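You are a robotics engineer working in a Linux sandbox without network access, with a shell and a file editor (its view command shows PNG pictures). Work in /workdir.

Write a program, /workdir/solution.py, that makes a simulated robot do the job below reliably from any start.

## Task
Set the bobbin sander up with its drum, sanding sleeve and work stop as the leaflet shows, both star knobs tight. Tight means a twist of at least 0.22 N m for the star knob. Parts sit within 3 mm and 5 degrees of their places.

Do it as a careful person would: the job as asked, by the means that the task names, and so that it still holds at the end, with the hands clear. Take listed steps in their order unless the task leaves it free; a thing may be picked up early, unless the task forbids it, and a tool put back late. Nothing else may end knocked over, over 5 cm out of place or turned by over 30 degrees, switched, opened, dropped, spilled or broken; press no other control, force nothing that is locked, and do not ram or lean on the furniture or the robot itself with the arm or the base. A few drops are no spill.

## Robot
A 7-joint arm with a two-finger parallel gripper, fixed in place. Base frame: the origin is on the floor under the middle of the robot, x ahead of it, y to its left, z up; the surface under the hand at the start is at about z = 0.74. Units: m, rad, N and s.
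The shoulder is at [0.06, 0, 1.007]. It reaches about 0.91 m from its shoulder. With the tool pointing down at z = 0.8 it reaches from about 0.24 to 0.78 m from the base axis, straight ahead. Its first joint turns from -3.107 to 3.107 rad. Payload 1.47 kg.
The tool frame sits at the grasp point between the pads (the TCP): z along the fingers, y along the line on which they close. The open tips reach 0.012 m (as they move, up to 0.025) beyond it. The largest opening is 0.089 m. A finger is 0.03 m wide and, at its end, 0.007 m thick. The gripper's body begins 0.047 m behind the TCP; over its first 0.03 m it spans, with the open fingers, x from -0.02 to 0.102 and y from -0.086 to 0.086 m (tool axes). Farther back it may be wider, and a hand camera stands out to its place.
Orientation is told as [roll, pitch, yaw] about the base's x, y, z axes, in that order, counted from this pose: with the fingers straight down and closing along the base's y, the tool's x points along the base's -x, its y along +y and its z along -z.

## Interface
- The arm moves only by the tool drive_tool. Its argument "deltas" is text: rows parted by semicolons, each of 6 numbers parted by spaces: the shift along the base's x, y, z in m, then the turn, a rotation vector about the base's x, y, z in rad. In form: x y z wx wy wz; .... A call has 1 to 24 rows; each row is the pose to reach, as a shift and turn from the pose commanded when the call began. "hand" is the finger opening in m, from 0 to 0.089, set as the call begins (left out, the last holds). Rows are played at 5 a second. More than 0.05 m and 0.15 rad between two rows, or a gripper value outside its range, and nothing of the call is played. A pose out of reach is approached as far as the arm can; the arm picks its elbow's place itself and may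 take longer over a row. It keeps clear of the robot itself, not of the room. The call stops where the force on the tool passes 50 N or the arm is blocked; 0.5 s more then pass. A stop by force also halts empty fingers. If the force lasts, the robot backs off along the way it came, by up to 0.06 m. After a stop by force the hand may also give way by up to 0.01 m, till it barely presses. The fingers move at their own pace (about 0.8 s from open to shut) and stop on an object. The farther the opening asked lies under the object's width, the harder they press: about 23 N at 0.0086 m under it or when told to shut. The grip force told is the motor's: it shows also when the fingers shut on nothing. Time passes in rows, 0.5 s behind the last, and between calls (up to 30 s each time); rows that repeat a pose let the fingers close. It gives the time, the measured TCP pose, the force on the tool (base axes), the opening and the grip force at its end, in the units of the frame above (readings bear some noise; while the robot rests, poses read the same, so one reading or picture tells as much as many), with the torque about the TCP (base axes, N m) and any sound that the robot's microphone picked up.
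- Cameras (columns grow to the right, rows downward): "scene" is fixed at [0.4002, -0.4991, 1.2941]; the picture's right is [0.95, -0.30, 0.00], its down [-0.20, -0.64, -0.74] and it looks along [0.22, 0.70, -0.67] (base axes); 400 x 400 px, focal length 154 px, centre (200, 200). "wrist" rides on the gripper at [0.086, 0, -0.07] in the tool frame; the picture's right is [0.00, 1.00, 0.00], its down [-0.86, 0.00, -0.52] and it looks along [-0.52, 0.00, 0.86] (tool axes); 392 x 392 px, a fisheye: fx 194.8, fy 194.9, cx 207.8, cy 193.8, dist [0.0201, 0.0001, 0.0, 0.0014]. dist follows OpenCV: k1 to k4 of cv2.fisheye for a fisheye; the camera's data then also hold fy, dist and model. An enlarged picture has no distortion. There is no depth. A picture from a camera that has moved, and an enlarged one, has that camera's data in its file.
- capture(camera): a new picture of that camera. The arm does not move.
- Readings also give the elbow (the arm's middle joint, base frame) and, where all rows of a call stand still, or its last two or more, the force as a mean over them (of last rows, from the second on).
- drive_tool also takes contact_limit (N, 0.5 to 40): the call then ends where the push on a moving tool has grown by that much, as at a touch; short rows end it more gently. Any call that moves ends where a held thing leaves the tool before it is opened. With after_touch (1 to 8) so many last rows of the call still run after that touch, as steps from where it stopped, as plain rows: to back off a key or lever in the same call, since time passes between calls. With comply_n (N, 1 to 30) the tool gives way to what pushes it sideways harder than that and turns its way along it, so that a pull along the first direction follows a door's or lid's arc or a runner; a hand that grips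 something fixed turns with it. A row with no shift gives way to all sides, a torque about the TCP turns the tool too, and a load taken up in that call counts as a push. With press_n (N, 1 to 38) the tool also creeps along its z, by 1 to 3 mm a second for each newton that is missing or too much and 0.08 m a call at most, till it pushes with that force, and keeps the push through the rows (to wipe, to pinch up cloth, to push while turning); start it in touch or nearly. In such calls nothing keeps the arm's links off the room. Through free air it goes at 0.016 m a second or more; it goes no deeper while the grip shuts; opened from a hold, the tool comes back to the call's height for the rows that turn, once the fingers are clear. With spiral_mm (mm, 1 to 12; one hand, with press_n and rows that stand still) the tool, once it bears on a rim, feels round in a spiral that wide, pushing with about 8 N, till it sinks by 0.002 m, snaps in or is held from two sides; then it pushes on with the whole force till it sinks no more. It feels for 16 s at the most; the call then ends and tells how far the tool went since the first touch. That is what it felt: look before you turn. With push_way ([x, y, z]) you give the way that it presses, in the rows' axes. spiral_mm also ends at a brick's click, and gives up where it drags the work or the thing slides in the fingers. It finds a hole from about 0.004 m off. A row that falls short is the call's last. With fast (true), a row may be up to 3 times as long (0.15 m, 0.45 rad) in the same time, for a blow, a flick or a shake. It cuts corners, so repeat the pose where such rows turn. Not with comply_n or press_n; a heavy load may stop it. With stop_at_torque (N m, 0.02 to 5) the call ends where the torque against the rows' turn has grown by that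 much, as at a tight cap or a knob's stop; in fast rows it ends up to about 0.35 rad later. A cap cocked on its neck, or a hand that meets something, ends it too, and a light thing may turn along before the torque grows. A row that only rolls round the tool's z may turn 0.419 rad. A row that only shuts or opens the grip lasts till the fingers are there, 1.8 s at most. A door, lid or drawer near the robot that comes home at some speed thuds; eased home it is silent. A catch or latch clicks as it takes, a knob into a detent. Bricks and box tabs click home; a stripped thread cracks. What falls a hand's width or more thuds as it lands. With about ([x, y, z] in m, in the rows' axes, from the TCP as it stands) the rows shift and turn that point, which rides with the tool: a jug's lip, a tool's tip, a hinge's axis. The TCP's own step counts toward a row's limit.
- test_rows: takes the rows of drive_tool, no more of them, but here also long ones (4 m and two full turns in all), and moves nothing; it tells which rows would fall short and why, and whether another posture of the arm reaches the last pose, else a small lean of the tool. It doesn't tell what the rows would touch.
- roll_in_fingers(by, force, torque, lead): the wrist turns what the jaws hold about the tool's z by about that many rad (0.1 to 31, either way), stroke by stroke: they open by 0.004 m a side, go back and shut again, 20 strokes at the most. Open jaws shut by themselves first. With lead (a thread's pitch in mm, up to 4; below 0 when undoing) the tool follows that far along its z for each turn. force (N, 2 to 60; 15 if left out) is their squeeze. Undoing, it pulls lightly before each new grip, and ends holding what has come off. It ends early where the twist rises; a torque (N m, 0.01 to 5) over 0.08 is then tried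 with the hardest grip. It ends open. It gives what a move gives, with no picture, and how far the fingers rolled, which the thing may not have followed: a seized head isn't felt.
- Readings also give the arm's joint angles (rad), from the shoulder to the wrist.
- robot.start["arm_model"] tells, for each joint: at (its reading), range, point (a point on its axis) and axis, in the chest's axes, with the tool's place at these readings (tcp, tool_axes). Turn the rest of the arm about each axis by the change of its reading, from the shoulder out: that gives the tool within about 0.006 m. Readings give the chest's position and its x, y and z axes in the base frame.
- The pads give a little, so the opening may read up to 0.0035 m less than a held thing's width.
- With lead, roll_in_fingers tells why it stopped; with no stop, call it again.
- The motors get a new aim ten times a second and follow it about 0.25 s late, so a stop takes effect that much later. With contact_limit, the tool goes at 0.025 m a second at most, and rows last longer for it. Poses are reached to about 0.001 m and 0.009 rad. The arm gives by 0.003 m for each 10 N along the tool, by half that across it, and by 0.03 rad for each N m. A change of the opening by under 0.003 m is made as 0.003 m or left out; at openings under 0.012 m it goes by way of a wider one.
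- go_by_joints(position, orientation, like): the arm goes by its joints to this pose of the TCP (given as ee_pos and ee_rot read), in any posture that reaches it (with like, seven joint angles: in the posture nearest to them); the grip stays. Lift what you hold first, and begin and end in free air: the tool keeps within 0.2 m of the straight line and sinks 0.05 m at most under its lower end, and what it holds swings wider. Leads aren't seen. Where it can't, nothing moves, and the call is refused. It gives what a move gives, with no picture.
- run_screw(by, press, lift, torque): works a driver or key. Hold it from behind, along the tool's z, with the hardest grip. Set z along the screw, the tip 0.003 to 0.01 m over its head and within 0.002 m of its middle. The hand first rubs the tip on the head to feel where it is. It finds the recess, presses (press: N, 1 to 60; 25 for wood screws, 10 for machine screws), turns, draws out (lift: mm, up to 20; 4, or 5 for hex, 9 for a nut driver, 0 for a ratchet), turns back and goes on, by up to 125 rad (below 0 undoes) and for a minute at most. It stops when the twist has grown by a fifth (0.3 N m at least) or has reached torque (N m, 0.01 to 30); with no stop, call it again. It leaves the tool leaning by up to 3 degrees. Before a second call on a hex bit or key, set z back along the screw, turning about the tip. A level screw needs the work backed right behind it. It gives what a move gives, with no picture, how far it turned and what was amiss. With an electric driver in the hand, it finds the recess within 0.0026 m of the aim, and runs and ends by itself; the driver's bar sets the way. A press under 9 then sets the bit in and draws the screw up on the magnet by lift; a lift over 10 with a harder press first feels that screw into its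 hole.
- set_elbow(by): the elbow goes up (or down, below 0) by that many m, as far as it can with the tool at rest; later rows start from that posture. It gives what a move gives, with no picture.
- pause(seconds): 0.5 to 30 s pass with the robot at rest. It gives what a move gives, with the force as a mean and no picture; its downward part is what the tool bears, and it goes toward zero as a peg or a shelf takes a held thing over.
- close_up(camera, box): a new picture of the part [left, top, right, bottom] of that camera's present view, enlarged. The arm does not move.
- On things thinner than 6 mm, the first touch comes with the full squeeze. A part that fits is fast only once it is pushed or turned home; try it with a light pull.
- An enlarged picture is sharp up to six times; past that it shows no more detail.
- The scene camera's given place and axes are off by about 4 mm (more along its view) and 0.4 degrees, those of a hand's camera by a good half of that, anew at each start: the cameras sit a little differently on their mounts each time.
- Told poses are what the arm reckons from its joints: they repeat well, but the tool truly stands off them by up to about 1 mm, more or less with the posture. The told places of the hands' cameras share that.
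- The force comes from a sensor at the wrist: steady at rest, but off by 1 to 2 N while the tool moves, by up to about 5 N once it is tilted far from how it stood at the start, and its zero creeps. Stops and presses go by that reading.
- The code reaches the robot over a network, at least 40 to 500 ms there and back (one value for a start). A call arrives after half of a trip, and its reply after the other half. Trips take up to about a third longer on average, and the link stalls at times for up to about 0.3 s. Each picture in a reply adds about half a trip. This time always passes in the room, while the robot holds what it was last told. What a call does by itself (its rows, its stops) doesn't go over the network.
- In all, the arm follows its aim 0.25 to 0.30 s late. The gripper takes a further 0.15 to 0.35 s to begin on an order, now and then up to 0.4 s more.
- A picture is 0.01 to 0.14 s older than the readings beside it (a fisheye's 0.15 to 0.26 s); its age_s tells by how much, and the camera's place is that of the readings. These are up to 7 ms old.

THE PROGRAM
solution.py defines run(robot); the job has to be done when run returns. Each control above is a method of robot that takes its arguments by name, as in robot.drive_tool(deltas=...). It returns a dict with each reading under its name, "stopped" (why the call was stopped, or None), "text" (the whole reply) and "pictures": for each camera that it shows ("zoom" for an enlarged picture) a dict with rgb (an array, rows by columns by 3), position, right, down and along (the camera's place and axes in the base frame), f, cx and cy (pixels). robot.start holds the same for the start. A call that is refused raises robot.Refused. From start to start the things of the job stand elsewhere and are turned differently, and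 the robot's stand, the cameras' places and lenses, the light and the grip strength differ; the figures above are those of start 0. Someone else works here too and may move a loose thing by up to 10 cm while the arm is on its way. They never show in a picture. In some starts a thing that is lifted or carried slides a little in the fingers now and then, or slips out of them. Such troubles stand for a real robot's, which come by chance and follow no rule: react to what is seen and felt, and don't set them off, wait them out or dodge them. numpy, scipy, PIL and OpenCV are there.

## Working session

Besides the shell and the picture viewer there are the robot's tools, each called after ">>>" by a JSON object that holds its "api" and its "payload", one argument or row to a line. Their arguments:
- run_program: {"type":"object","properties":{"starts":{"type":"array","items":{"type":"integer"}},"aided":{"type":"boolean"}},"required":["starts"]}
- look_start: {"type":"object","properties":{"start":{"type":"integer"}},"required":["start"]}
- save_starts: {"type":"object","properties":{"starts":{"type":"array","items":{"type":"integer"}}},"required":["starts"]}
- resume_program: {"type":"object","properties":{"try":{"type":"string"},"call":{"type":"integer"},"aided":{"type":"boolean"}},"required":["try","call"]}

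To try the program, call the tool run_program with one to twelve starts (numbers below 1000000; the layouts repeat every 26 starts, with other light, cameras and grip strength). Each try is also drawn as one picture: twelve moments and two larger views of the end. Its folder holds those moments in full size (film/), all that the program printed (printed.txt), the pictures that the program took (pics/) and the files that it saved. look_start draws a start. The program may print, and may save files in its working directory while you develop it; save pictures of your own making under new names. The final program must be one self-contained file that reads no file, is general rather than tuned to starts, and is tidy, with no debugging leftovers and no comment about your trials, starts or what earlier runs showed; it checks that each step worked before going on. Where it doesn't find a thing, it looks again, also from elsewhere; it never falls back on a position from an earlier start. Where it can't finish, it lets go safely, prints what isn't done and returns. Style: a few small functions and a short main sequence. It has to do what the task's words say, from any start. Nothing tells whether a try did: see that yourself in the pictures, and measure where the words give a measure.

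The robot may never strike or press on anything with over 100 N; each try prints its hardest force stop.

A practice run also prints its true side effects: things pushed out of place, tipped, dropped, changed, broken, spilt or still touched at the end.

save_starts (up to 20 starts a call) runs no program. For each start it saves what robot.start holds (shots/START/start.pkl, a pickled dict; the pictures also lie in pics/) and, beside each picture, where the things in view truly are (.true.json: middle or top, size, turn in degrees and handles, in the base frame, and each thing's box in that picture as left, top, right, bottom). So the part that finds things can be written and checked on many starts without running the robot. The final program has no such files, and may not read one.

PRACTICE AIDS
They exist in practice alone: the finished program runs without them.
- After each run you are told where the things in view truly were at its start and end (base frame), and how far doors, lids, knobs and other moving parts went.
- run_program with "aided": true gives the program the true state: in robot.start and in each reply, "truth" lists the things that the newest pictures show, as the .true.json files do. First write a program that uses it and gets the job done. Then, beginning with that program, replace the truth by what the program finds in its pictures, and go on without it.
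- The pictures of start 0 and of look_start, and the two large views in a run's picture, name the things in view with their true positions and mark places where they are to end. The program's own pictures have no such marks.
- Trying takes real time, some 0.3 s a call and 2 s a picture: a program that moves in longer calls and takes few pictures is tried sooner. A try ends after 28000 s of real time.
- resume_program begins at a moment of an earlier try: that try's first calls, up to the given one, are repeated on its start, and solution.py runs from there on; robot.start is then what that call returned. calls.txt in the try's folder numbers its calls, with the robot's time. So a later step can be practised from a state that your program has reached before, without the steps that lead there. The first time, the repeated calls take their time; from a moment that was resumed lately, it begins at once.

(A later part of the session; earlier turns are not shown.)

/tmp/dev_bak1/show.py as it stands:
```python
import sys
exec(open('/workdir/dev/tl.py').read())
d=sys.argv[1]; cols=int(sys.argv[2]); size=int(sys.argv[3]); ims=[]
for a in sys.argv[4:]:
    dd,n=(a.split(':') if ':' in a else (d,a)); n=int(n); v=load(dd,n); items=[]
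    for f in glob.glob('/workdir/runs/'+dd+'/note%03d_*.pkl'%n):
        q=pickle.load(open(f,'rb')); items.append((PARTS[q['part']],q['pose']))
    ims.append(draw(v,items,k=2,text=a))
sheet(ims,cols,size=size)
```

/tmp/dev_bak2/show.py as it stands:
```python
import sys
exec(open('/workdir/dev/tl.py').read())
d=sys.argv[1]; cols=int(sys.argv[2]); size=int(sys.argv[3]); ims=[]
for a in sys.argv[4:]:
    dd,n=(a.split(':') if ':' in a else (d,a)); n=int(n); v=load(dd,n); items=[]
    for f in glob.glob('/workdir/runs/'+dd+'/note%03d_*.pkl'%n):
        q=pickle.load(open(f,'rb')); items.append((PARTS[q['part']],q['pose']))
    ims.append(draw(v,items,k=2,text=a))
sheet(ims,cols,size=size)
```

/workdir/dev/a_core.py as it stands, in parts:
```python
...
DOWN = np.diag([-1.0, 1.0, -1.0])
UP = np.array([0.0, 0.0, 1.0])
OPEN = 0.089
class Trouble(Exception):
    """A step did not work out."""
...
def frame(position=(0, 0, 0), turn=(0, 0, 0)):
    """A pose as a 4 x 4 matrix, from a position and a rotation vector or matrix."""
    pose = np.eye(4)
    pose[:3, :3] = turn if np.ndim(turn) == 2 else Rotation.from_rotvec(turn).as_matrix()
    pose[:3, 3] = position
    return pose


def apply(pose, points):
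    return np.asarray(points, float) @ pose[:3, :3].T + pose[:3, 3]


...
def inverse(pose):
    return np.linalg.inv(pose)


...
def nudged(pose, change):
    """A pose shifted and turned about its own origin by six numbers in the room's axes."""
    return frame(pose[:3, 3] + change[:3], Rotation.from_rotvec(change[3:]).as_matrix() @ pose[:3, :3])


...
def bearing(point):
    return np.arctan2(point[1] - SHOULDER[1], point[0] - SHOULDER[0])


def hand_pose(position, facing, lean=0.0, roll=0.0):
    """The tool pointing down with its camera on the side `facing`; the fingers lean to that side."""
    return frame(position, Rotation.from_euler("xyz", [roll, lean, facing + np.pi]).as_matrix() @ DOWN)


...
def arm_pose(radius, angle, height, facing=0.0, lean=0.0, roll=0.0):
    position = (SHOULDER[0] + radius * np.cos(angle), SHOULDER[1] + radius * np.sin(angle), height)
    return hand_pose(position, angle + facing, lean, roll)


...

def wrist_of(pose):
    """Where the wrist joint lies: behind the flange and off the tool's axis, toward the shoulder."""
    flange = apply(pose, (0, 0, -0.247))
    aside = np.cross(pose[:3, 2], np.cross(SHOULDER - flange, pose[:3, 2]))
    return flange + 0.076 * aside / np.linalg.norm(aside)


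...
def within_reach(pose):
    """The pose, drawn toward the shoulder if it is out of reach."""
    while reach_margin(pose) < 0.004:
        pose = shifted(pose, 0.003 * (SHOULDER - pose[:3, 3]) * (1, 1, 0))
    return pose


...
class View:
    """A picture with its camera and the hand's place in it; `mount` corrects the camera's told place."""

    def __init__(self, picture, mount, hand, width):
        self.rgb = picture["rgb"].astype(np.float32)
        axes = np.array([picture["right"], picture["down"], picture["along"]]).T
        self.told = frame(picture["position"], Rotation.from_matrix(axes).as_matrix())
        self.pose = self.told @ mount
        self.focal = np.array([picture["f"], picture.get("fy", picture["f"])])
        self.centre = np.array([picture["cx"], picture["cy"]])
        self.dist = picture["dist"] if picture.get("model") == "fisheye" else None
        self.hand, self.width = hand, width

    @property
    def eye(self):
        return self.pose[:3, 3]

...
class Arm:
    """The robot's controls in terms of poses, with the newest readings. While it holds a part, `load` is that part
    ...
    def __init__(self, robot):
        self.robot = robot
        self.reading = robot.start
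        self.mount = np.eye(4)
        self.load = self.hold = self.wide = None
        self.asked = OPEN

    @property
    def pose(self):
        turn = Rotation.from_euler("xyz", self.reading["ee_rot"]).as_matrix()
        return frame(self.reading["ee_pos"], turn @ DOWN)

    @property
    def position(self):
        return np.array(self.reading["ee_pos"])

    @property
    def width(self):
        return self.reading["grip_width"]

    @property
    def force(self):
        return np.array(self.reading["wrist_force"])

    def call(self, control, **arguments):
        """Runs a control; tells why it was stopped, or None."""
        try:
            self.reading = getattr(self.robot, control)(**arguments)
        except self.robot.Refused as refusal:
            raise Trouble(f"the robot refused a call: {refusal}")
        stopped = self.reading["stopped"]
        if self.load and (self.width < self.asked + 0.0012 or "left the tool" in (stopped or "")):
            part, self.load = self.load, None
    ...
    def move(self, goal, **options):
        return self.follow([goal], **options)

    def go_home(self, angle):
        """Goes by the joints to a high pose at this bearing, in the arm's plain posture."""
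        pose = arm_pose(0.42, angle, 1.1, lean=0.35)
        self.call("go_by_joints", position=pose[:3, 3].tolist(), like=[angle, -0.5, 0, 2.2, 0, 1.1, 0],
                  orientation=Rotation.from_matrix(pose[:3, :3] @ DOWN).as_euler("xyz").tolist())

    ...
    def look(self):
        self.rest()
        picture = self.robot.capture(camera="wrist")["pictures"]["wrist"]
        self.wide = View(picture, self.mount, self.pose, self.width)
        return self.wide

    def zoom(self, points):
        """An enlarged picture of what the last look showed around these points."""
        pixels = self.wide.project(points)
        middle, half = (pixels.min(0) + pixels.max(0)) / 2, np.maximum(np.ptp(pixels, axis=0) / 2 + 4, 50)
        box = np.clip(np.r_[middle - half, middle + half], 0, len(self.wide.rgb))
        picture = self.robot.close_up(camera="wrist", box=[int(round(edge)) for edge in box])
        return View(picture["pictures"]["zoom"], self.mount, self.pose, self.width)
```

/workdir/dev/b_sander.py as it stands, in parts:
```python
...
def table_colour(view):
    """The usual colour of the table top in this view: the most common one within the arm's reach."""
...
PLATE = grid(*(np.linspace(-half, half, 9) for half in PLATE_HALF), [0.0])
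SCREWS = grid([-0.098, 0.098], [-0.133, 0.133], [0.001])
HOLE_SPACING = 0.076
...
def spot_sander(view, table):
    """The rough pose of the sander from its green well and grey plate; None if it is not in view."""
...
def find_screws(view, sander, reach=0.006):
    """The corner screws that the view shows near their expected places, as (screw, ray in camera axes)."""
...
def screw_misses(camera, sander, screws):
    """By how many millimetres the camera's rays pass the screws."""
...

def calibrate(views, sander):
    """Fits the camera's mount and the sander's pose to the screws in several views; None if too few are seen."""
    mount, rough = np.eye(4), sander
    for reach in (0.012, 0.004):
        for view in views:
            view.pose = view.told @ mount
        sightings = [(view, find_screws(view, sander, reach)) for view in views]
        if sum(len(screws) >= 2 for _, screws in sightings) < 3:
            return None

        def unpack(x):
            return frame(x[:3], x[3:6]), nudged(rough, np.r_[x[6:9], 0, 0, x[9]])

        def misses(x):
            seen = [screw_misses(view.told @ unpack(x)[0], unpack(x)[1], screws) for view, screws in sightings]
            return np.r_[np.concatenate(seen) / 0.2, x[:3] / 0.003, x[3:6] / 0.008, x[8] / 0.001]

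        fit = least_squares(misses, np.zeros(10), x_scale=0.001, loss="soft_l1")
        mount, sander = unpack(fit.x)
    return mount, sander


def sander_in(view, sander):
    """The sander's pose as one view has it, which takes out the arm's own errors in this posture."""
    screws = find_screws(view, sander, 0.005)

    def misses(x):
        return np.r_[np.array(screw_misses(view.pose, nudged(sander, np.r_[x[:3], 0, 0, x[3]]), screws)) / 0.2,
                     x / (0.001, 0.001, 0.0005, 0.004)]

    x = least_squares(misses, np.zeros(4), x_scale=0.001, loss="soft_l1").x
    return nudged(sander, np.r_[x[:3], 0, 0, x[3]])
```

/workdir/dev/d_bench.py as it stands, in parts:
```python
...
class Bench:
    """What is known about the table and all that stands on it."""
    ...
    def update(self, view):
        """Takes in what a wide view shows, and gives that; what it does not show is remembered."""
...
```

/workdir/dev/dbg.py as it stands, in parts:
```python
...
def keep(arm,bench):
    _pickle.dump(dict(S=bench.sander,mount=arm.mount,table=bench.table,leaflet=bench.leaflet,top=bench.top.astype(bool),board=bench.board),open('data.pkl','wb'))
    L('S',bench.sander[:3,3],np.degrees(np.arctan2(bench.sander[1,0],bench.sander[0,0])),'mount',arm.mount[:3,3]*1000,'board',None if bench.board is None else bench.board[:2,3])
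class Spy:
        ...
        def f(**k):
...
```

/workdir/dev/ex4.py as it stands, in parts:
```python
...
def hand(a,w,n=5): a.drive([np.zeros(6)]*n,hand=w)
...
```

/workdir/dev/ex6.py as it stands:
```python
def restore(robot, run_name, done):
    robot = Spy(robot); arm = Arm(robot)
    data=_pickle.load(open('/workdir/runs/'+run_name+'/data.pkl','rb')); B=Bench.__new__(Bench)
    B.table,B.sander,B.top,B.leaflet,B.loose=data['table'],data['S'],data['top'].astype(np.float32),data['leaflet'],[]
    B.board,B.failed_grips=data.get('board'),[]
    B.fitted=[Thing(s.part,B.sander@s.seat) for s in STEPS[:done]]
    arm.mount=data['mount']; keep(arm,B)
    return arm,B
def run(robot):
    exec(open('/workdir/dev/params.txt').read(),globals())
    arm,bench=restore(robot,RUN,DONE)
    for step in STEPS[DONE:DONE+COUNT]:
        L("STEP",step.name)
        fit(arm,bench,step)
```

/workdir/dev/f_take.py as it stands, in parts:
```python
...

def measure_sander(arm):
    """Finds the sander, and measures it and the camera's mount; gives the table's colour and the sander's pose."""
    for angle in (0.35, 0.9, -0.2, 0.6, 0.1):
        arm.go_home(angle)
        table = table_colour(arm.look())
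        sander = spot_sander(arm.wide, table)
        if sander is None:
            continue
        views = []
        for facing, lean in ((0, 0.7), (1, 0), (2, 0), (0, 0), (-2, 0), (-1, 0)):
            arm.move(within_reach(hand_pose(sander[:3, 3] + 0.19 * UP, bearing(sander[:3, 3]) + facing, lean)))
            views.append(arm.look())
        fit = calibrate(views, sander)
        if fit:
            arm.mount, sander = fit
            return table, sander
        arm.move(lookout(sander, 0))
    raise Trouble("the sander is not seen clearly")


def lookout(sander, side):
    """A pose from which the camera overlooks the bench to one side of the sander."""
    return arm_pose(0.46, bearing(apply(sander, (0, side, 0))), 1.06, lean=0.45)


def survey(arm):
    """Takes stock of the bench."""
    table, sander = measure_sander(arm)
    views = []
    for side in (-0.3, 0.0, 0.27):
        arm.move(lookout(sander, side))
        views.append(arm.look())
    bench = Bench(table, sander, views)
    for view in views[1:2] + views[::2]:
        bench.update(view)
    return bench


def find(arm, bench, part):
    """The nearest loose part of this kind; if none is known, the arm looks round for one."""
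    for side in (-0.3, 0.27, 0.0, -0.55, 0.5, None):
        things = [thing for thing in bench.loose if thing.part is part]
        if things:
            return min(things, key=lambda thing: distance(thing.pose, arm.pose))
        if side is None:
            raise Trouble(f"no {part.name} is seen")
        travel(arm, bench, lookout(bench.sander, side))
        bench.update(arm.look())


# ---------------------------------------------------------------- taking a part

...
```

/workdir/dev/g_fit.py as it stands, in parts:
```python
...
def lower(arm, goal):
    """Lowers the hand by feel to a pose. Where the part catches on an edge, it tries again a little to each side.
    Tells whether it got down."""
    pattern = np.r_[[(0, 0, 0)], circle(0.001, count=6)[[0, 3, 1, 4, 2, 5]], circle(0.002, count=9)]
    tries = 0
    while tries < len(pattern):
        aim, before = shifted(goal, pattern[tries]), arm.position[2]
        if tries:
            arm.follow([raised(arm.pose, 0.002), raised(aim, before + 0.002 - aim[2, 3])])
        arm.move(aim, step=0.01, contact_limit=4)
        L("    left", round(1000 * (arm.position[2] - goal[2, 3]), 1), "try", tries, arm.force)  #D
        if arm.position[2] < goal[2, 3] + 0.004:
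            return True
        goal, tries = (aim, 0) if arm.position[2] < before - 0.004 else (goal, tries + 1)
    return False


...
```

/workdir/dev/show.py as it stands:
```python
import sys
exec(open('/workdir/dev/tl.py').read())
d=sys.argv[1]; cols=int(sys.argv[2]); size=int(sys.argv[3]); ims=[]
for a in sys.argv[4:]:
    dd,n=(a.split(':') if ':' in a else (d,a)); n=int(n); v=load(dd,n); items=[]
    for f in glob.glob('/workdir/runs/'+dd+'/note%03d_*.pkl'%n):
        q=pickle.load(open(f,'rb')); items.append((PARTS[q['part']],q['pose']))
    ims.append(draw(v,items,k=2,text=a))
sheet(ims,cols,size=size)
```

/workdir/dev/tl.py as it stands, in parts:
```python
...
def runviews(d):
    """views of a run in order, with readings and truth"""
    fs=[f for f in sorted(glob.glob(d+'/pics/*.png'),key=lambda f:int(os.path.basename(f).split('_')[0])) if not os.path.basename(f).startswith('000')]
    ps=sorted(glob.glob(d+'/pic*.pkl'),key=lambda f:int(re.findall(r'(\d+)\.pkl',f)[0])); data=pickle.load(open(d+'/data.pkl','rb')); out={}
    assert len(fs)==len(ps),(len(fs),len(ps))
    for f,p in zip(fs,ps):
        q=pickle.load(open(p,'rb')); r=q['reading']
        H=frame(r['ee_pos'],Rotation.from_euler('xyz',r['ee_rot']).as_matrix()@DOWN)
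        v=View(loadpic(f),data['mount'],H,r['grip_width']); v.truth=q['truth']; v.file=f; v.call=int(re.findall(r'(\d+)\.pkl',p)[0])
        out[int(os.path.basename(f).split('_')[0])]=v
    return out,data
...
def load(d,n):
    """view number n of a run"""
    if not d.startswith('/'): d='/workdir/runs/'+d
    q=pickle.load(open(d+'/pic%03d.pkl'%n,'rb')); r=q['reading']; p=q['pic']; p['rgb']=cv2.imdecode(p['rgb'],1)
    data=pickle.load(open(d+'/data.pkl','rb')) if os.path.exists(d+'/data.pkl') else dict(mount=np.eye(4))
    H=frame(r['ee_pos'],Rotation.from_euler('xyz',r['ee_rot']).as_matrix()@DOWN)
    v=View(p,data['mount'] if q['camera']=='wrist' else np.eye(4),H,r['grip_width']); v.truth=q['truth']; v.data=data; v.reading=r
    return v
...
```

```bash
cd /workdir; for r in 009_start1 014_start3 015_start1 015_start4 016_start6; do echo == $r; grep -m1 -B3 -A6 "slipped\|left the tool" runs/$r/log.txt | sed 's/ T=\[[^]]*\]//; s/ J=\[[^]]*\]//' | cut -c1-200; done
```

```text
== 009_start1
  #188 drive {'contact_limit': 4, 'n': 1} t=276.7 p=[0.1921, 0.5888, 0.7866] r=[0.0, 0.696, -1.747] F=[0.2, 0.5, -1.0] w=0.068 g=0.0 
  #189 drive {'hand': 0.043, 'n': 6} t=279.2 p=[0.1921, 0.5883, 0.7862] r=[-0.002, 0.696, -1.749] F=[0.7, 0.6, -0.1] w=0.0532 g=26.2 mean force: [0.61, 0.45, -0.3]
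  #190 drive {'n': 3} t=280.6 p=[0.1922, 0.588, 0.8066] r=[-0.002, 0.696, -1.749] F=[0.8, 0.3, -1.3] w=0.0528 g=25.6 
  #191 drive {'n': 17} t=282.6 p=[0.292, 0.5577, 0.8397] r=[-0.002, 0.696, -1.934] F=[0.5, 0.3, -0.7] w=0.0428 g=0.1 stopped in row 6: the held thing left the tool; the commanded pose is now the measu
TROUBLE the arm stopped on its way: stopped in row 6: the held thing left the tool; the commanded pose is now the measured one
  #192 pause {'seconds': 0.5} t=283.8 p=[0.292, 0.5576, 0.8399] r=[0.0, 0.698, -1.934] F=[0.4, 0.2, -0.6] w=0.0428 g=0.0 mean force: [0.37, 0.26, -0.6]
  #193 pause {'seconds': 0.5} t=285.0 p=[0.292, 0.5576, 0.8398] r=[0.0, 0.698, -1.934] F=[0.4, 0.1, -0.6] w=0.0428 g=0.0 mean force: [0.35, 0.24, -0.56]
  #194 capture
  #195 capture
== 014_start3
  #80 drive {'contact_limit': 4, 'n': 1} t=118.9 p=[0.534, 0.2498, 0.7931] r=[-0.007, 0.796, -2.623] F=[-0.5, -0.2, 0.1] w=0.0336 g=0.0 
  #81 drive {'hand': 0.0065, 'n': 6} t=121.3 p=[0.534, 0.2498, 0.7931] r=[-0.009, 0.806, -2.625] F=[0.2, -0.1, 0.3] w=0.016 g=24.8 mean force: [-0.04, -0.24, 0.25]
  #82 drive {'n': 3} t=122.5 p=[0.5333, 0.2503, 0.8062] r=[-0.007, 0.805, -2.623] F=[-0.3, 0.4, -0.4] w=0.016 g=24.8 
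  #83 drive {'n': 20} t=124.7 p=[0.4721, 0.1626, 0.8078] r=[-0.009, 0.801, -2.726] F=[-0.5, -0.9, -0.5] w=0.0056 g=0.0 stopped in row 9: the held thing left the tool; the commanded pose is now the mea
TROUBLE the throat ring slipped out of the fingers
  #84 pause {'seconds': 0.5} t=125.8 p=[0.4725, 0.1624, 0.8079] r=[-0.009, 0.801, -2.725] F=[-0.5, 0.3, 0.1] w=0.0056 g=0.0 mean force: [-0.62, 0.12, -0.16]
  #85 pause {'seconds': 0.5} t=126.9 p=[0.4725, 0.1624, 0.808] r=[-0.009, 0.801, -2.726] F=[-0.5, 0.0, -0.4] w=0.0056 g=0.0 mean force: [-0.62, 0.14, -0.24]
  #86 capture
  #87 pause {'seconds': 0.5} t=128.1 p=[0.4725, 0.1624, 0.808] r=[-0.009, 0.801, -2.725] F=[-0.5, -0.1, -0.2] w=0.0056 g=0.1 mean force: [-0.63, 0.11, -0.22]
  #88 capture
== 015_start1
  #223 drive {'contact_limit': 4, 'n': 1} t=351.5 p=[0.6338, 0.172, 0.776] r=[-0.002, 0.005, -2.177] F=[-0.4, -0.1, -0.6] w=0.0557 g=0.0 
  #224 drive {'hand': 0.024, 'n': 6} t=354.1 p=[0.6347, 0.1716, 0.7762] r=[-0.002, 0.005, -2.178] F=[-0.5, 0.2, -0.3] w=0.0352 g=28.2 mean force: [-0.56, 0.17, -0.34]
  #225 drive {'n': 3} t=355.4 p=[0.6342, 0.1714, 0.7898] r=[-0.002, 0.005, -2.178] F=[0.0, 0.0, -0.7] w=0.0352 g=28.0 
  #226 drive {'n': 20} t=358.2 p=[0.5365, 0.1914, 0.7919] r=[0.002, 0.0, -2.211] F=[-0.6, -0.4, 0.2] w=0.0236 g=0.1 stopped in row 8: the held thing left the tool; the commanded pose is now the measur
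TROUBLE the star knob slipped out of the fingers
  #227 pause {'seconds': 0.5} t=359.4 p=[0.5373, 0.1912, 0.792] r=[0.002, 0.0, -2.211] F=[-0.6, -0.4, 0.1] w=0.0236 g=0.5 mean force: [-0.58, -0.45, 0.11]
  #228 pause {'seconds': 0.5} t=360.7 p=[0.5373, 0.1912, 0.792] r=[0.002, 0.0, -2.211] F=[-0.4, -0.4, 0.1] w=0.0236 g=0.7 mean force: [-0.5, -0.39, 0.01]
  #229 capture
  #230 pause {'seconds': 0.5} t=362.2 p=[0.5373, 0.1912, 0.792] r=[0.002, 0.0, -2.211] F=[-0.5, -0.4, 0.0] w=0.0236 g=0.4 mean force: [-0.47, -0.36, 0.03]
  #231 capture
== 015_start4
  #135 drive {'contact_limit': 4, 'n': 1} t=184.2 p=[0.4913, -0.2482, 0.8249] r=[0.0, 0.0, 2.611] F=[0.1, 0.4, 0.0] w=0.0701 g=0.0 
  #136 drive {'hand': 0.039, 'n': 6} t=186.6 p=[0.4917, -0.2482, 0.8253] r=[0.002, 0.002, 2.611] F=[0.1, 0.4, 2.7] w=0.0453 g=17.0 mean force: [0.21, 0.57, 1.24]
  #137 drive {'n': 3} t=187.8 p=[0.4908, -0.2483, 0.8382] r=[0.002, 0.0, 2.611] F=[0.3, 0.4, -1.5] w=0.0453 g=16.8 
  #138 drive {'n': 20} t=189.4 p=[0.4548, -0.2138, 0.8627] r=[0.009, 0.005, 2.602] F=[0.1, -0.2, 0.0] w=0.0387 g=0.1 stopped in row 5: the held thing left the tool; the commanded pose is now the measu
TROUBLE the rubber drum slipped out of the fingers
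  #139 pause {'seconds': 0.5} t=190.4 p=[0.4546, -0.2136, 0.8627] r=[0.009, 0.005, 2.602] F=[0.1, 0.3, -0.3] w=0.0391 g=0.0 mean force: [0.12, 0.2, -0.15]
  #140 pause {'seconds': 0.5} t=191.5 p=[0.4546, -0.2136, 0.8626] r=[0.009, 0.003, 2.602] F=[0.0, 0.3, -0.1] w=0.0391 g=0.0 mean force: [0.03, 0.27, -0.15]
  #141 capture
  #142 pause {'seconds': 0.5} t=192.6 p=[0.4547, -0.2136, 0.8626] r=[0.009, 0.003, 2.602] F=[0.1, 0.2, -0.2] w=0.0391 g=0.0 mean force: [0.03, 0.27, -0.14]
  #143 capture
== 016_start6
  #78 drive {'contact_limit': 4, 'n': 1} t=104.3 p=[0.2571, 0.6067, 0.7844] r=[-0.026, 0.728, -1.917] F=[0.2, 0.3, -0.1] w=0.0679 g=0.0 
  #79 drive {'hand': 0.043, 'n': 6} t=106.7 p=[0.257, 0.6067, 0.7844] r=[-0.026, 0.726, -1.917] F=[-0.2, 0.5, -0.3] w=0.0523 g=24.4 mean force: [0.06, 0.34, -0.29]
  #80 drive {'n': 3} t=108.0 p=[0.2576, 0.6068, 0.798] r=[-0.026, 0.726, -1.917] F=[0.2, 0.4, -1.7] w=0.0523 g=25.1 
  #81 drive {'n': 20} t=110.6 p=[0.2892, 0.4675, 0.8055] r=[-0.016, 0.719, -2.049] F=[0.5, -0.1, -0.5] w=0.0429 g=0.1 stopped in row 11: the held thing left the tool; the commanded pose is now the mea
TROUBLE the washer slipped out of the fingers
  #82 pause {'seconds': 0.5} t=111.7 p=[0.2894, 0.4674, 0.8056] r=[-0.016, 0.719, -2.047] F=[0.0, 0.4, -0.6] w=0.0429 g=0.0 mean force: [0.02, 0.42, -0.38]
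  #83 capture
  #84 pause {'seconds': 0.5} t=112.8 p=[0.2894, 0.4674, 0.8055] r=[-0.016, 0.719, -2.047] F=[0.0, 0.4, -0.4] w=0.0429 g=0.1 mean force: [-0.01, 0.43, -0.41]
  #85 capture
    NOTE drum washer [0.272, 0.506, 0.743] tilt 0
```

```bash
cd /workdir; rm -rf /tmp/dev_bak3; cp -r dev /tmp/dev_bak3; python3 - <<'E'
import re
def sub(f,a,b,n=1):
    s=open('dev/'+f).read(); assert s.count(a)>=1,(f,a); open('dev/'+f,'w').write(s.replace(a,b) if n==0 else s.replace(a,b,n))
# ---- core
sub('a_core.py','''def wrist_of(pose):''','''def joint_motions(model, reading):
    """For each joint, how a small turn of it shifts and turns all that lies beyond it, in the room's axes."""
    link, motions = frame(reading["chest position"]), []
    for point, axis, at, angle in zip(model["point"], model["axis"], model["at"], reading["joint angles"]):
        way = link[:3, :3] @ axis
        motions.append(np.r_[np.cross(apply(link, point), way), way])
        link = link @ frame(point, np.multiply(axis, angle - at)) @ inverse(frame(point))
    return np.array(motions)


def corrected(told, motions, zeros):
    """The true pose for one that the arm reckons from joints whose zeros are off."""
    return frame(*np.split(zeros @ motions, 2)) @ told


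def wrist_of(pose):''')
sub('a_core.py','''    """A picture with its camera and the hand's place in it; `mount` corrects the camera's told place."""

    def __init__(self, picture, mount, hand, width):
        self.rgb = picture["rgb"].astype(np.float32)
        axes = np.array([picture["right"], picture["down"], picture["along"]]).T
        self.told = frame(picture["position"], Rotation.from_matrix(axes).as_matrix())
        self.pose = self.told @ mount
''','''    """A picture of the wrist camera, with the camera's and the hand's poses."""

    def __init__(self, picture, arm):
        self.rgb = picture["rgb"].astype(np.float32)
        axes = np.array([picture["right"], picture["down"], picture["along"]]).T
        self.told = frame(picture["position"], Rotation.from_matrix(axes).as_matrix())
        self.told_hand, self.motions, self.width = arm.told, arm.motions, arm.width
        self.correct(arm.errors)
''')
sub('a_core.py','''        self.hand, self.width = hand, width

''','''
    def correct(self, errors):
        """Allows for the errors of the joints' seven zeros and of the camera's mount."""
        self.hand = corrected(self.told_hand, self.motions, errors[:7])
        self.pose = corrected(self.told, self.motions, errors[:7]) @ frame(errors[7:10], errors[10:13])

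''')
sub('a_core.py','''        self.reading = robot.start
        self.mount = np.eye(4)
        self.load = self.hold = self.wide = None
        self.asked = OPEN

    @property
    def pose(self):
        turn = Rotation.from_euler("xyz", self.reading["ee_rot"]).as_matrix()
        return frame(self.reading["ee_pos"], turn @ DOWN)

    @property
    def position(self):
        return np.array(self.reading["ee_pos"])

    @property
    def width(self):
        return self.reading["grip_width"]

    @property
    def force(self):
        return np.array(self.reading["wrist_force"])

    def call(self, control, **arguments):
        """Runs a control; tells why it was stopped, or None."""
        try:
            self.reading = getattr(self.robot, control)(**arguments)
        except self.robot.Refused as refusal:
            raise Trouble(f"the robot refused a call: {refusal}")
        stopped = self.reading["stopped"]
''','''        self.errors = np.zeros(13)
        self.load = self.hold = self.wide = None
        self.asked = OPEN
        self.read(robot.start)

    def read(self, reading):
        self.reading, self.width = reading, reading["grip_width"]
        self.told = frame(reading["ee_pos"], Rotation.from_euler("xyz", reading["ee_rot"]).as_matrix() @ DOWN)
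        self.motions = joint_motions(self.robot.start["arm_model"], reading)

    @property
    def pose(self):
        return corrected(self.told, self.motions, self.errors[:7])

    @property
    def position(self):
        return self.pose[:3, 3]

    def call(self, control, **arguments):
        """Runs a control; tells why it was stopped, or None."""
        try:
            self.read(getattr(self.robot, control)(**arguments))
        except self.robot.Refused as refusal:
            raise Trouble(f"the robot refused a call: {refusal}")
        stopped = self.reading["stopped"]
''')
sub('a_core.py','''        picture = self.robot.capture(camera="wrist")["pictures"]["wrist"]
        self.wide = View(picture, self.mount, self.pose, self.width)
''','''        self.wide = View(self.robot.capture(camera="wrist")["pictures"]["wrist"], self)
''')
sub('a_core.py','''        return View(picture["pictures"]["zoom"], self.mount, self.pose, self.width)''','''        return View(picture["pictures"]["zoom"], self)''')
sub('g_fit.py','arm.force','arm.reading["wrist_force"]')
# ---- sander
s=open('dev/b_sander.py').read()
a=s.index('def calibrate'); b=s.index('def sander_in')
s=s[:a]+'''def calibrate(views, rough):
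    """Fits the errors of the arm and its camera, and the sander's pose, to the screws in several views; None if too
    few are seen."""
    usual = np.r_[[0.002] * 7, [0.003] * 3, [0.008] * 3]

    def adopt(x):
        for view in views:
            view.correct(x[:13])
        return nudged(rough, np.r_[x[13:15], 0, 0, 0, x[15]])

    def misses(x, sightings):
        sander = adopt(x)
        seen = [screw_misses(view.pose, sander, screws) for view, screws in zip(views, sightings)]
        return np.r_[np.concatenate(seen) / 0.3, x[:13] / usual]

    x = np.zeros(16)
    for reach in (0.014, 0.007, 0.004):
        sander = adopt(x)
        sightings = [find_screws(view, sander, reach) for view in views]
        if sum(len(screws) >= 2 for screws in sightings) < 4:
            return None
        x = least_squares(misses, x, x_scale=0.001, loss="soft_l1", args=(sightings,)).x
    return x[:13], adopt(x)


'''+s[b:]
s=s.replace("[-0.133, 0.133], [0.001])","[-0.133, 0.133], [0.0])")
s=s.replace('screws = find_screws(view, sander, 0.005)','screws = find_screws(view, sander)')
open('dev/b_sander.py','w').write(s)
# ---- survey
s=open('dev/f_take.py').read()
a=s.index('def measure_sander'); b=s.index('def find(')
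s=s[:a]+'''def lookout(sander, side):
    """A pose from which the camera overlooks the bench to one side of the sander."""
    return arm_pose(0.46, bearing(apply(sander, (0, side, 0))), 1.06, lean=0.45)


def survey(arm):
    """Finds the sander, calibrates the arm and its camera on it, and takes stock of the bench."""
    for angle in (0.35, 0.9, -0.2, 0.6, 0.1):
        arm.go_home(angle)
        views = [arm.look()]
        table = table_colour(arm.wide)
        sander = spot_sander(arm.wide, table)
        if sander is None:
            continue
        above = sander[:3, 3] + 0.19 * UP
        poses = [hand_pose(above, bearing(above) + facing, lean)
                 for facing, lean in ((0, 0.7), (1, 0), (2, 0), (0, 0), (-2, 0), (-1, 0))]
        for pose in poses + [lookout(sander, side) for side in (-0.3, 0.0, 0.27)]:
            arm.move(within_reach(pose))
            views.append(arm.look())
        fit = calibrate(views, sander)
        if fit:
            arm.errors, sander = fit
            bench = Bench(table, sander, views[-3:])
            for index in (-2, -3, -1):
                bench.update(views[index])
            return bench
    raise Trouble("the sander is not seen clearly")


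'''+s[b:]
open('dev/f_take.py','w').write(s)
# ---- debug helpers
sub('dbg.py',"mount=arm.mount,","errors=arm.errors,model=arm.robot.start['arm_model'],")
sub('dbg.py',"'mount',arm.mount[:3,3]*1000","'errors',np.round(arm.errors*1000,1)")
sub('ex6.py',"    robot = Spy(robot); arm = Arm(robot)\n    data=_pickle.load(open('/workdir/runs/'+run_name+'/data.pkl','rb')); B=Bench.__new__(Bench)",
"    data=_pickle.load(open('/workdir/runs/'+run_name+'/data.pkl','rb')); B=Bench.__new__(Bench)\n    robot = Spy(robot)\n    if 'arm_model' not in robot.start: robot.start=dict(robot.start,arm_model=_pickle.load(open('/workdir/shots/%d/start.pkl'%(int(run_name.split('start')[1])%26),'rb'))['arm_model'])\n    arm = Arm(robot)")
sub('ex6.py',"arm.mount=data['mount']; keep","arm.errors=data['errors'] if 'errors' in data else np.r_[np.zeros(7),data['mount'][:3,3],Rotation.from_matrix(data['mount'][:3,:3]).as_rotvec()]; keep")
sub('tl.py','''    H=frame(r['ee_pos'],Rotation.from_euler('xyz',r['ee_rot']).as_matrix()@DOWN)
    v=View(p,data['mount'] if q['camera']=='wrist' else np.eye(4),H,r['grip_width']); v.truth''','''    import types
    model=data.get('model') or pickle.load(open('/workdir/shots/0/start.pkl','rb'))['arm_model']
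    arm=Arm(types.SimpleNamespace(start=dict(r,arm_model=model)))
    if q['camera']=='wrist': arm.errors=data['errors'] if 'errors' in data else np.r_[np.zeros(7),data['mount'][:3,3],Rotation.from_matrix(data['mount'][:3,:3]).as_rotvec()]
    v=View(p,arm); v.truth''')
E
cat > /tmp/cal.py <<'E'
exec(open('/workdir/dev/tl.py').read())
import sys
np.set_printoptions(precision=1,suppress=True,linewidth=200)
for r in sys.argv[1:]:
    r=os.path.basename(r)
    ns=sorted(int(f[-7:-4]) for f in glob.glob(f'/workdir/runs/{r}/pic*.pkl'))
    vs=[load(r,n) for n in ns]
    tr=[t['centre'] for v in vs[-30:] for t in v.truth or [] if t['name']=='throat ring'][-1]
    for v in vs: v.correct(np.zeros(13))
    S0=spot_sander(vs[0],table_colour(vs[0]))
    t=time.time(); errors,S=calibrate(vs[:10],S0); t=time.time()-t
    e=[];c=[]
    for v in vs:
        if v.dist is None: continue
        v.correct(errors); sc=find_screws(v,S)
        e+=list(np.linalg.norm(np.reshape(screw_misses(v.pose,S,sc),(-1,3)),axis=1))
        if np.linalg.norm(v.hand[:2,3]-S[:2,3])<0.12: c.append((sander_in(v,S)-S)[:3,3]*1000)
    print(r,'%.1fs'%t,'S',(S[:2,3]-tr[:2])*1000,errors*1000,'res',np.percentile(e,[50,90]),'corr',np.mean(c,0),np.abs(c).max(0))
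E
python3 /tmp/cal.py runs/020_* runs/016_*
```

```text
020_start10 1.0s S [0.4 0.9] [-0.  -0.8 -1.   1.5 -0.3 -1.5  0.2  2.5  0.9 -2.1  3.9 -1.5  0.6] res [0.5 1.1] corr [ 0.1 -0.4  0. ] [0.8 1.6 0.5]
020_start12 0.9s S [ 0.8 -1. ] [ 0.1  6.8  1.2  2.2  1.3 -2.7  0.1  1.9  2.1 -3.8 -2.9  0.3  1.3] res [0.5 0.9] corr [ 0.1 -0.1  0.1] [0.6 0.7 0.9]
020_start13 0.8s S [ 0.2 -0.3] [-0.  -0.  -0.6  0.4  1.  -0.2 -0.  -0.2  1.3  0.2 -1.4 -3.1 -3.2] res [0.4 1. ] corr [-0.1 -0.4  0.1] [0.9 1.1 1. ]
020_start14 0.6s S [0.1 0. ] [ 0.  -0.3  0.2 -1.3 -0.5 -0.5 -0.2  0.2  0.6 -0.2  0.8  1.  -5.2] res [0.5 0.9] corr [ 0.  -0.1  0.2] [2.6 0.7 4.1]
020_start15 1.0s S [-0.4  1.4] [ 0.  -1.3  2.1  2.4  0.2 -0.5  0.1  1.   2.3 -3.7  4.5 -2.5 -0.4] res [0.4 1. ] corr [ 0.  -0.3  0.1] [0.9 1.3 0.6]
020_start7 0.6s S [-1.1  0.4] [ 0.   3.   0.5 -0.5  0.7  1.8  0.1  1.9 -0.  -0.3 -0.6  0.5  0.4] res [0.5 0.8] corr [ 0.1 -0.2  0.2] [0.8 0.8 0.8]
020_start8 0.6s S [-0.2  0. ] [ 0.   0.1  0.2  0.2  0.1  0.7  0.1  1.1  0.1  2.7  8.4 -4.3 -2. ] res [0.5 0.9] corr [-0.1 -0.5  0.1] [1.  1.3 0.7]
020_start9 1.0s S [-0.6 -0.3] [-0.   0.4 -1.9 -1.4  1.8  0.9 -0.  -2.4 -1.9  3.1  2.2 -1.8 -0.5] res [0.6 1.3] corr [ 0.2 -0.4 -0. ] [1.2 1.3 0.6]
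016_start2 0.9s S [ 0.5 -0.3] [-0.   0.2 -1.  -1.3  0.7 -0.2  0.2  1.5 -2.7 -3.2  1.8 -2.9  0.2] res [0.4 0.9] corr [ 0.  -0.3 -0. ] [0.5 1.4 1.5]
016_start3 1.0s S [-0.  -0.1] [-0.  -0.1 -0.2 -0.9  0.3  0.6 -0.2  1.1 -1.5  4.4  6.9 -0.1 -3.1] res [0.4 0.9] corr [-0.2 -0.2  0.1] [0.7 1.1 0.8]
016_start5 0.8s S [-0.2  2.6] [ 0.  -0.9  2.1 -0.6  1.2  0.6 -0.2  2.6 -0.4 -2.4 -1.5  0.9 -1.9] res [0.5 0.9] corr [-0.1 -0.4  0. ] [0.8 1.2 1. ]Traceback (most recent call last):
  File "/tmp/cal.py", line 11, in <module>
    t=time.time(); errors,S=calibrate(vs[:10],S0); t=time.time()-t
                   ^^^^^^^^
TypeError: cannot unpack non-iterable NoneType object
```

```bash
cd /workdir; cat > /tmp/t.py <<'E'
exec(open('/workdir/dev/tl.py').read())
r='016_start6'
ns=sorted(int(f[-7:-4]) for f in glob.glob(f'/workdir/runs/{r}/pic*.pkl'))
vs=[load(r,n) for n in ns[:12]]
for v in vs: v.correct(np.zeros(13))
print(ns[:12])
for v in vs[:3]:
    S0=spot_sander(v,table_colour(v)); print(S0 if S0 is None else (S0[:3,3]*1000,np.degrees(np.arctan2(S0[1,0],S0[0,0]))))
    if S0 is not None: print([len(find_screws(w,S0,0.014)) for w in vs])
print(vs[0].data['S'][:3,3]*1000)
E
python3 /tmp/t.py; head -12 runs/016_start6/log.txt | cut -c1-120; python3 dev/show.py 016_start6 3 400 3 8 12
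```

```text
[4, 8, 12, 16, 20, 24, 27, 32, 36, 40, 45, 48]
(array([494., 426., 766.]), np.float64(49.910130431087985))
[3, 1, 1, 1, 1, 2, 2, 1, 1, 1, 1, 1]
None
(array([494., 436., 766.]), np.float64(44.55875640850723))
[4, 2, 4, 4, 4, 4, 4, 4, 2, 4, 4, 4]
[491.59 435.72 765.68]
  #1 go_by {} t=3.5 p=[0.4546, 0.1441, 1.0998] r=[-0.003, 0.349, -2.791] F=[-0.3, 0.1, 0.1] T=[-0.06, -0.04, 0.04] w=0.0
  #2 pause {'seconds': 0.5} t=4.6 p=[0.4544, 0.144, 1.1001] r=[-0.002, 0.351, -2.789] F=[-0.3, 0.1, 0.3] T=[-0.06, -0.03
  #3 pause {'seconds': 0.5} t=5.7 p=[0.4544, 0.144, 1.1001] r=[-0.002, 0.351, -2.789] F=[-0.3, 0.0, 0.4] T=[-0.05, -0.03
  #4 capture
  #5 drive {'n': 10} t=8.8 p=[0.4946, 0.426, 0.9564] r=[0.003, 0.7, -2.369] F=[0.2, 0.1, -0.1] T=[-0.02, -0.04, 0.05] w=
  #6 pause {'seconds': 0.5} t=9.9 p=[0.4939, 0.4259, 0.956] r=[0.003, 0.7, -2.369] F=[-0.1, 0.1, 0.0] T=[-0.04, -0.04, 0
  #7 pause {'seconds': 0.5} t=11.0 p=[0.494, 0.426, 0.956] r=[0.003, 0.7, -2.369] F=[0.2, 0.1, 0.0] T=[-0.03, -0.01, 0.0
  #8 capture
  #9 drive {'n': 10} t=13.7 p=[0.4943, 0.4261, 0.9565] r=[-0.002, -0.005, -1.365] F=[-0.1, -0.2, 0.0] T=[0.01, -0.04, 0.
  #10 pause {'seconds': 0.5} t=14.8 p=[0.4943, 0.4261, 0.956] r=[-0.002, -0.005, -1.368] F=[-0.1, 0.1, 0.0] T=[-0.03, -0
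  #11 pause {'seconds': 0.5} t=15.8 p=[0.4943, 0.4262, 0.956] r=[-0.002, -0.005, -1.367] F=[0.1, -0.1, 0.1] T=[-0.01, 0.
  #12 captureTraceback (most recent call last):
  File "/workdir/dev/show.py", line 5, in <module>
    dd,n=(a.split(':') if ':' in a else (d,a)); n=int(n); v=load(dd,n); items=[]
                                                            ~~~~^^^^^^
  File "<string>", line 50, in load
FileNotFoundError: [Errno 2] No such file or directory: '/workdir/runs/016_start6/pic003.pkl'
```

```bash
cd /workdir; python3 - <<'E'
def sub(f,a,b):
    s=open('dev/'+f).read(); assert s.count(a)==1,(f,a); open('dev/'+f,'w').write(s.replace(a,b))
sub('b_sander.py','''def calibrate(views, rough):
    """Fits the errors of the arm and its camera, and the sander's pose, to the screws in several views; None if too
    few are seen."""
    usual''','''def calibrate(views, table):
    """Fits the errors of the arm and its camera, and the sander's pose, to the screws in several views; None if too
    few are seen."""
    guesses = [guess for guess in (spot_sander(view, table) for view in views[::2]) if guess is not None]
    rough = max(guesses, key=lambda guess: sum(len(find_screws(view, guess, 0.014)) for view in views))
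    usual''')
sub('f_take.py','calibrate(views, sander)','calibrate(views, table)')
E
sed -i 's/calibrate(vs\[:10\],S0)/calibrate(vs[:10],table_colour(vs[0]))/' /tmp/cal.py; python3 /tmp/cal.py runs/020_start1* runs/016_*
```

```text
020_start10 4.2s S [0.4 0.9] [-0.  -0.8 -1.   1.5 -0.3 -1.5  0.2  2.5  0.9 -2.1  3.9 -1.5  0.6] res [0.5 1.1] corr [ 0.1 -0.4  0. ] [0.8 1.6 0.5]
020_start12 3.8s S [ 0.8 -1. ] [ 0.1  6.8  1.2  2.2  1.3 -2.7  0.1  1.9  2.1 -3.8 -2.9  0.3  1.3] res [0.5 0.9] corr [ 0.1 -0.1  0.1] [0.6 0.7 0.9]
020_start13 3.2s S [ 0.2 -0.3] [-0.  -0.  -0.6  0.4  1.  -0.2 -0.  -0.2  1.3  0.2 -1.4 -3.1 -3.2] res [0.4 1. ] corr [-0.1 -0.4  0.1] [0.9 1.1 1. ]
020_start14 2.8s S [0.1 0. ] [ 0.  -0.3  0.2 -1.3 -0.5 -0.5 -0.2  0.2  0.6 -0.2  0.8  1.  -5.2] res [0.5 0.9] corr [ 0.  -0.1  0.2] [2.6 0.7 4.1]
020_start15 3.5s S [-0.4  1.4] [ 0.  -1.3  2.1  2.4  0.2 -0.5  0.1  1.   2.3 -3.7  4.5 -2.5 -0.4] res [0.4 1. ] corr [ 0.  -0.3  0.1] [0.9 1.3 0.6]
016_start2 3.4s S [ 0.5 -0.3] [-0.   0.2 -1.  -1.3  0.7 -0.2  0.2  1.5 -2.7 -3.2  1.8 -2.9  0.2] res [0.4 0.9] corr [ 0.  -0.3 -0. ] [0.5 1.4 1.5]
016_start3 3.8s S [-0.  -0.1] [-0.  -0.1 -0.2 -0.9  0.3  0.6 -0.2  1.1 -1.5  4.4  6.9 -0.1 -3.1] res [0.4 0.9] corr [-0.2 -0.2  0.1] [0.7 1.1 0.8]
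016_start5 3.2s S [-0.2  2.6] [ 0.  -0.9  2.1 -0.6  1.2  0.6 -0.2  2.6 -0.4 -2.4 -1.5  0.9 -1.9] res [0.5 0.9] corr [-0.1 -0.4  0. ] [0.8 1.2 1. ]
016_start6 3.4s S [-0.7  1.4] [ 0.   2.2  0.5 -1.3  0.7 -0.   0.  -0.9  0.9 -7.1 -2.8 -4.6 -2.5] res [0.5 1. ] corr [ 0.1 -0.1  0.4] [0.5 2.2 3.9]
```

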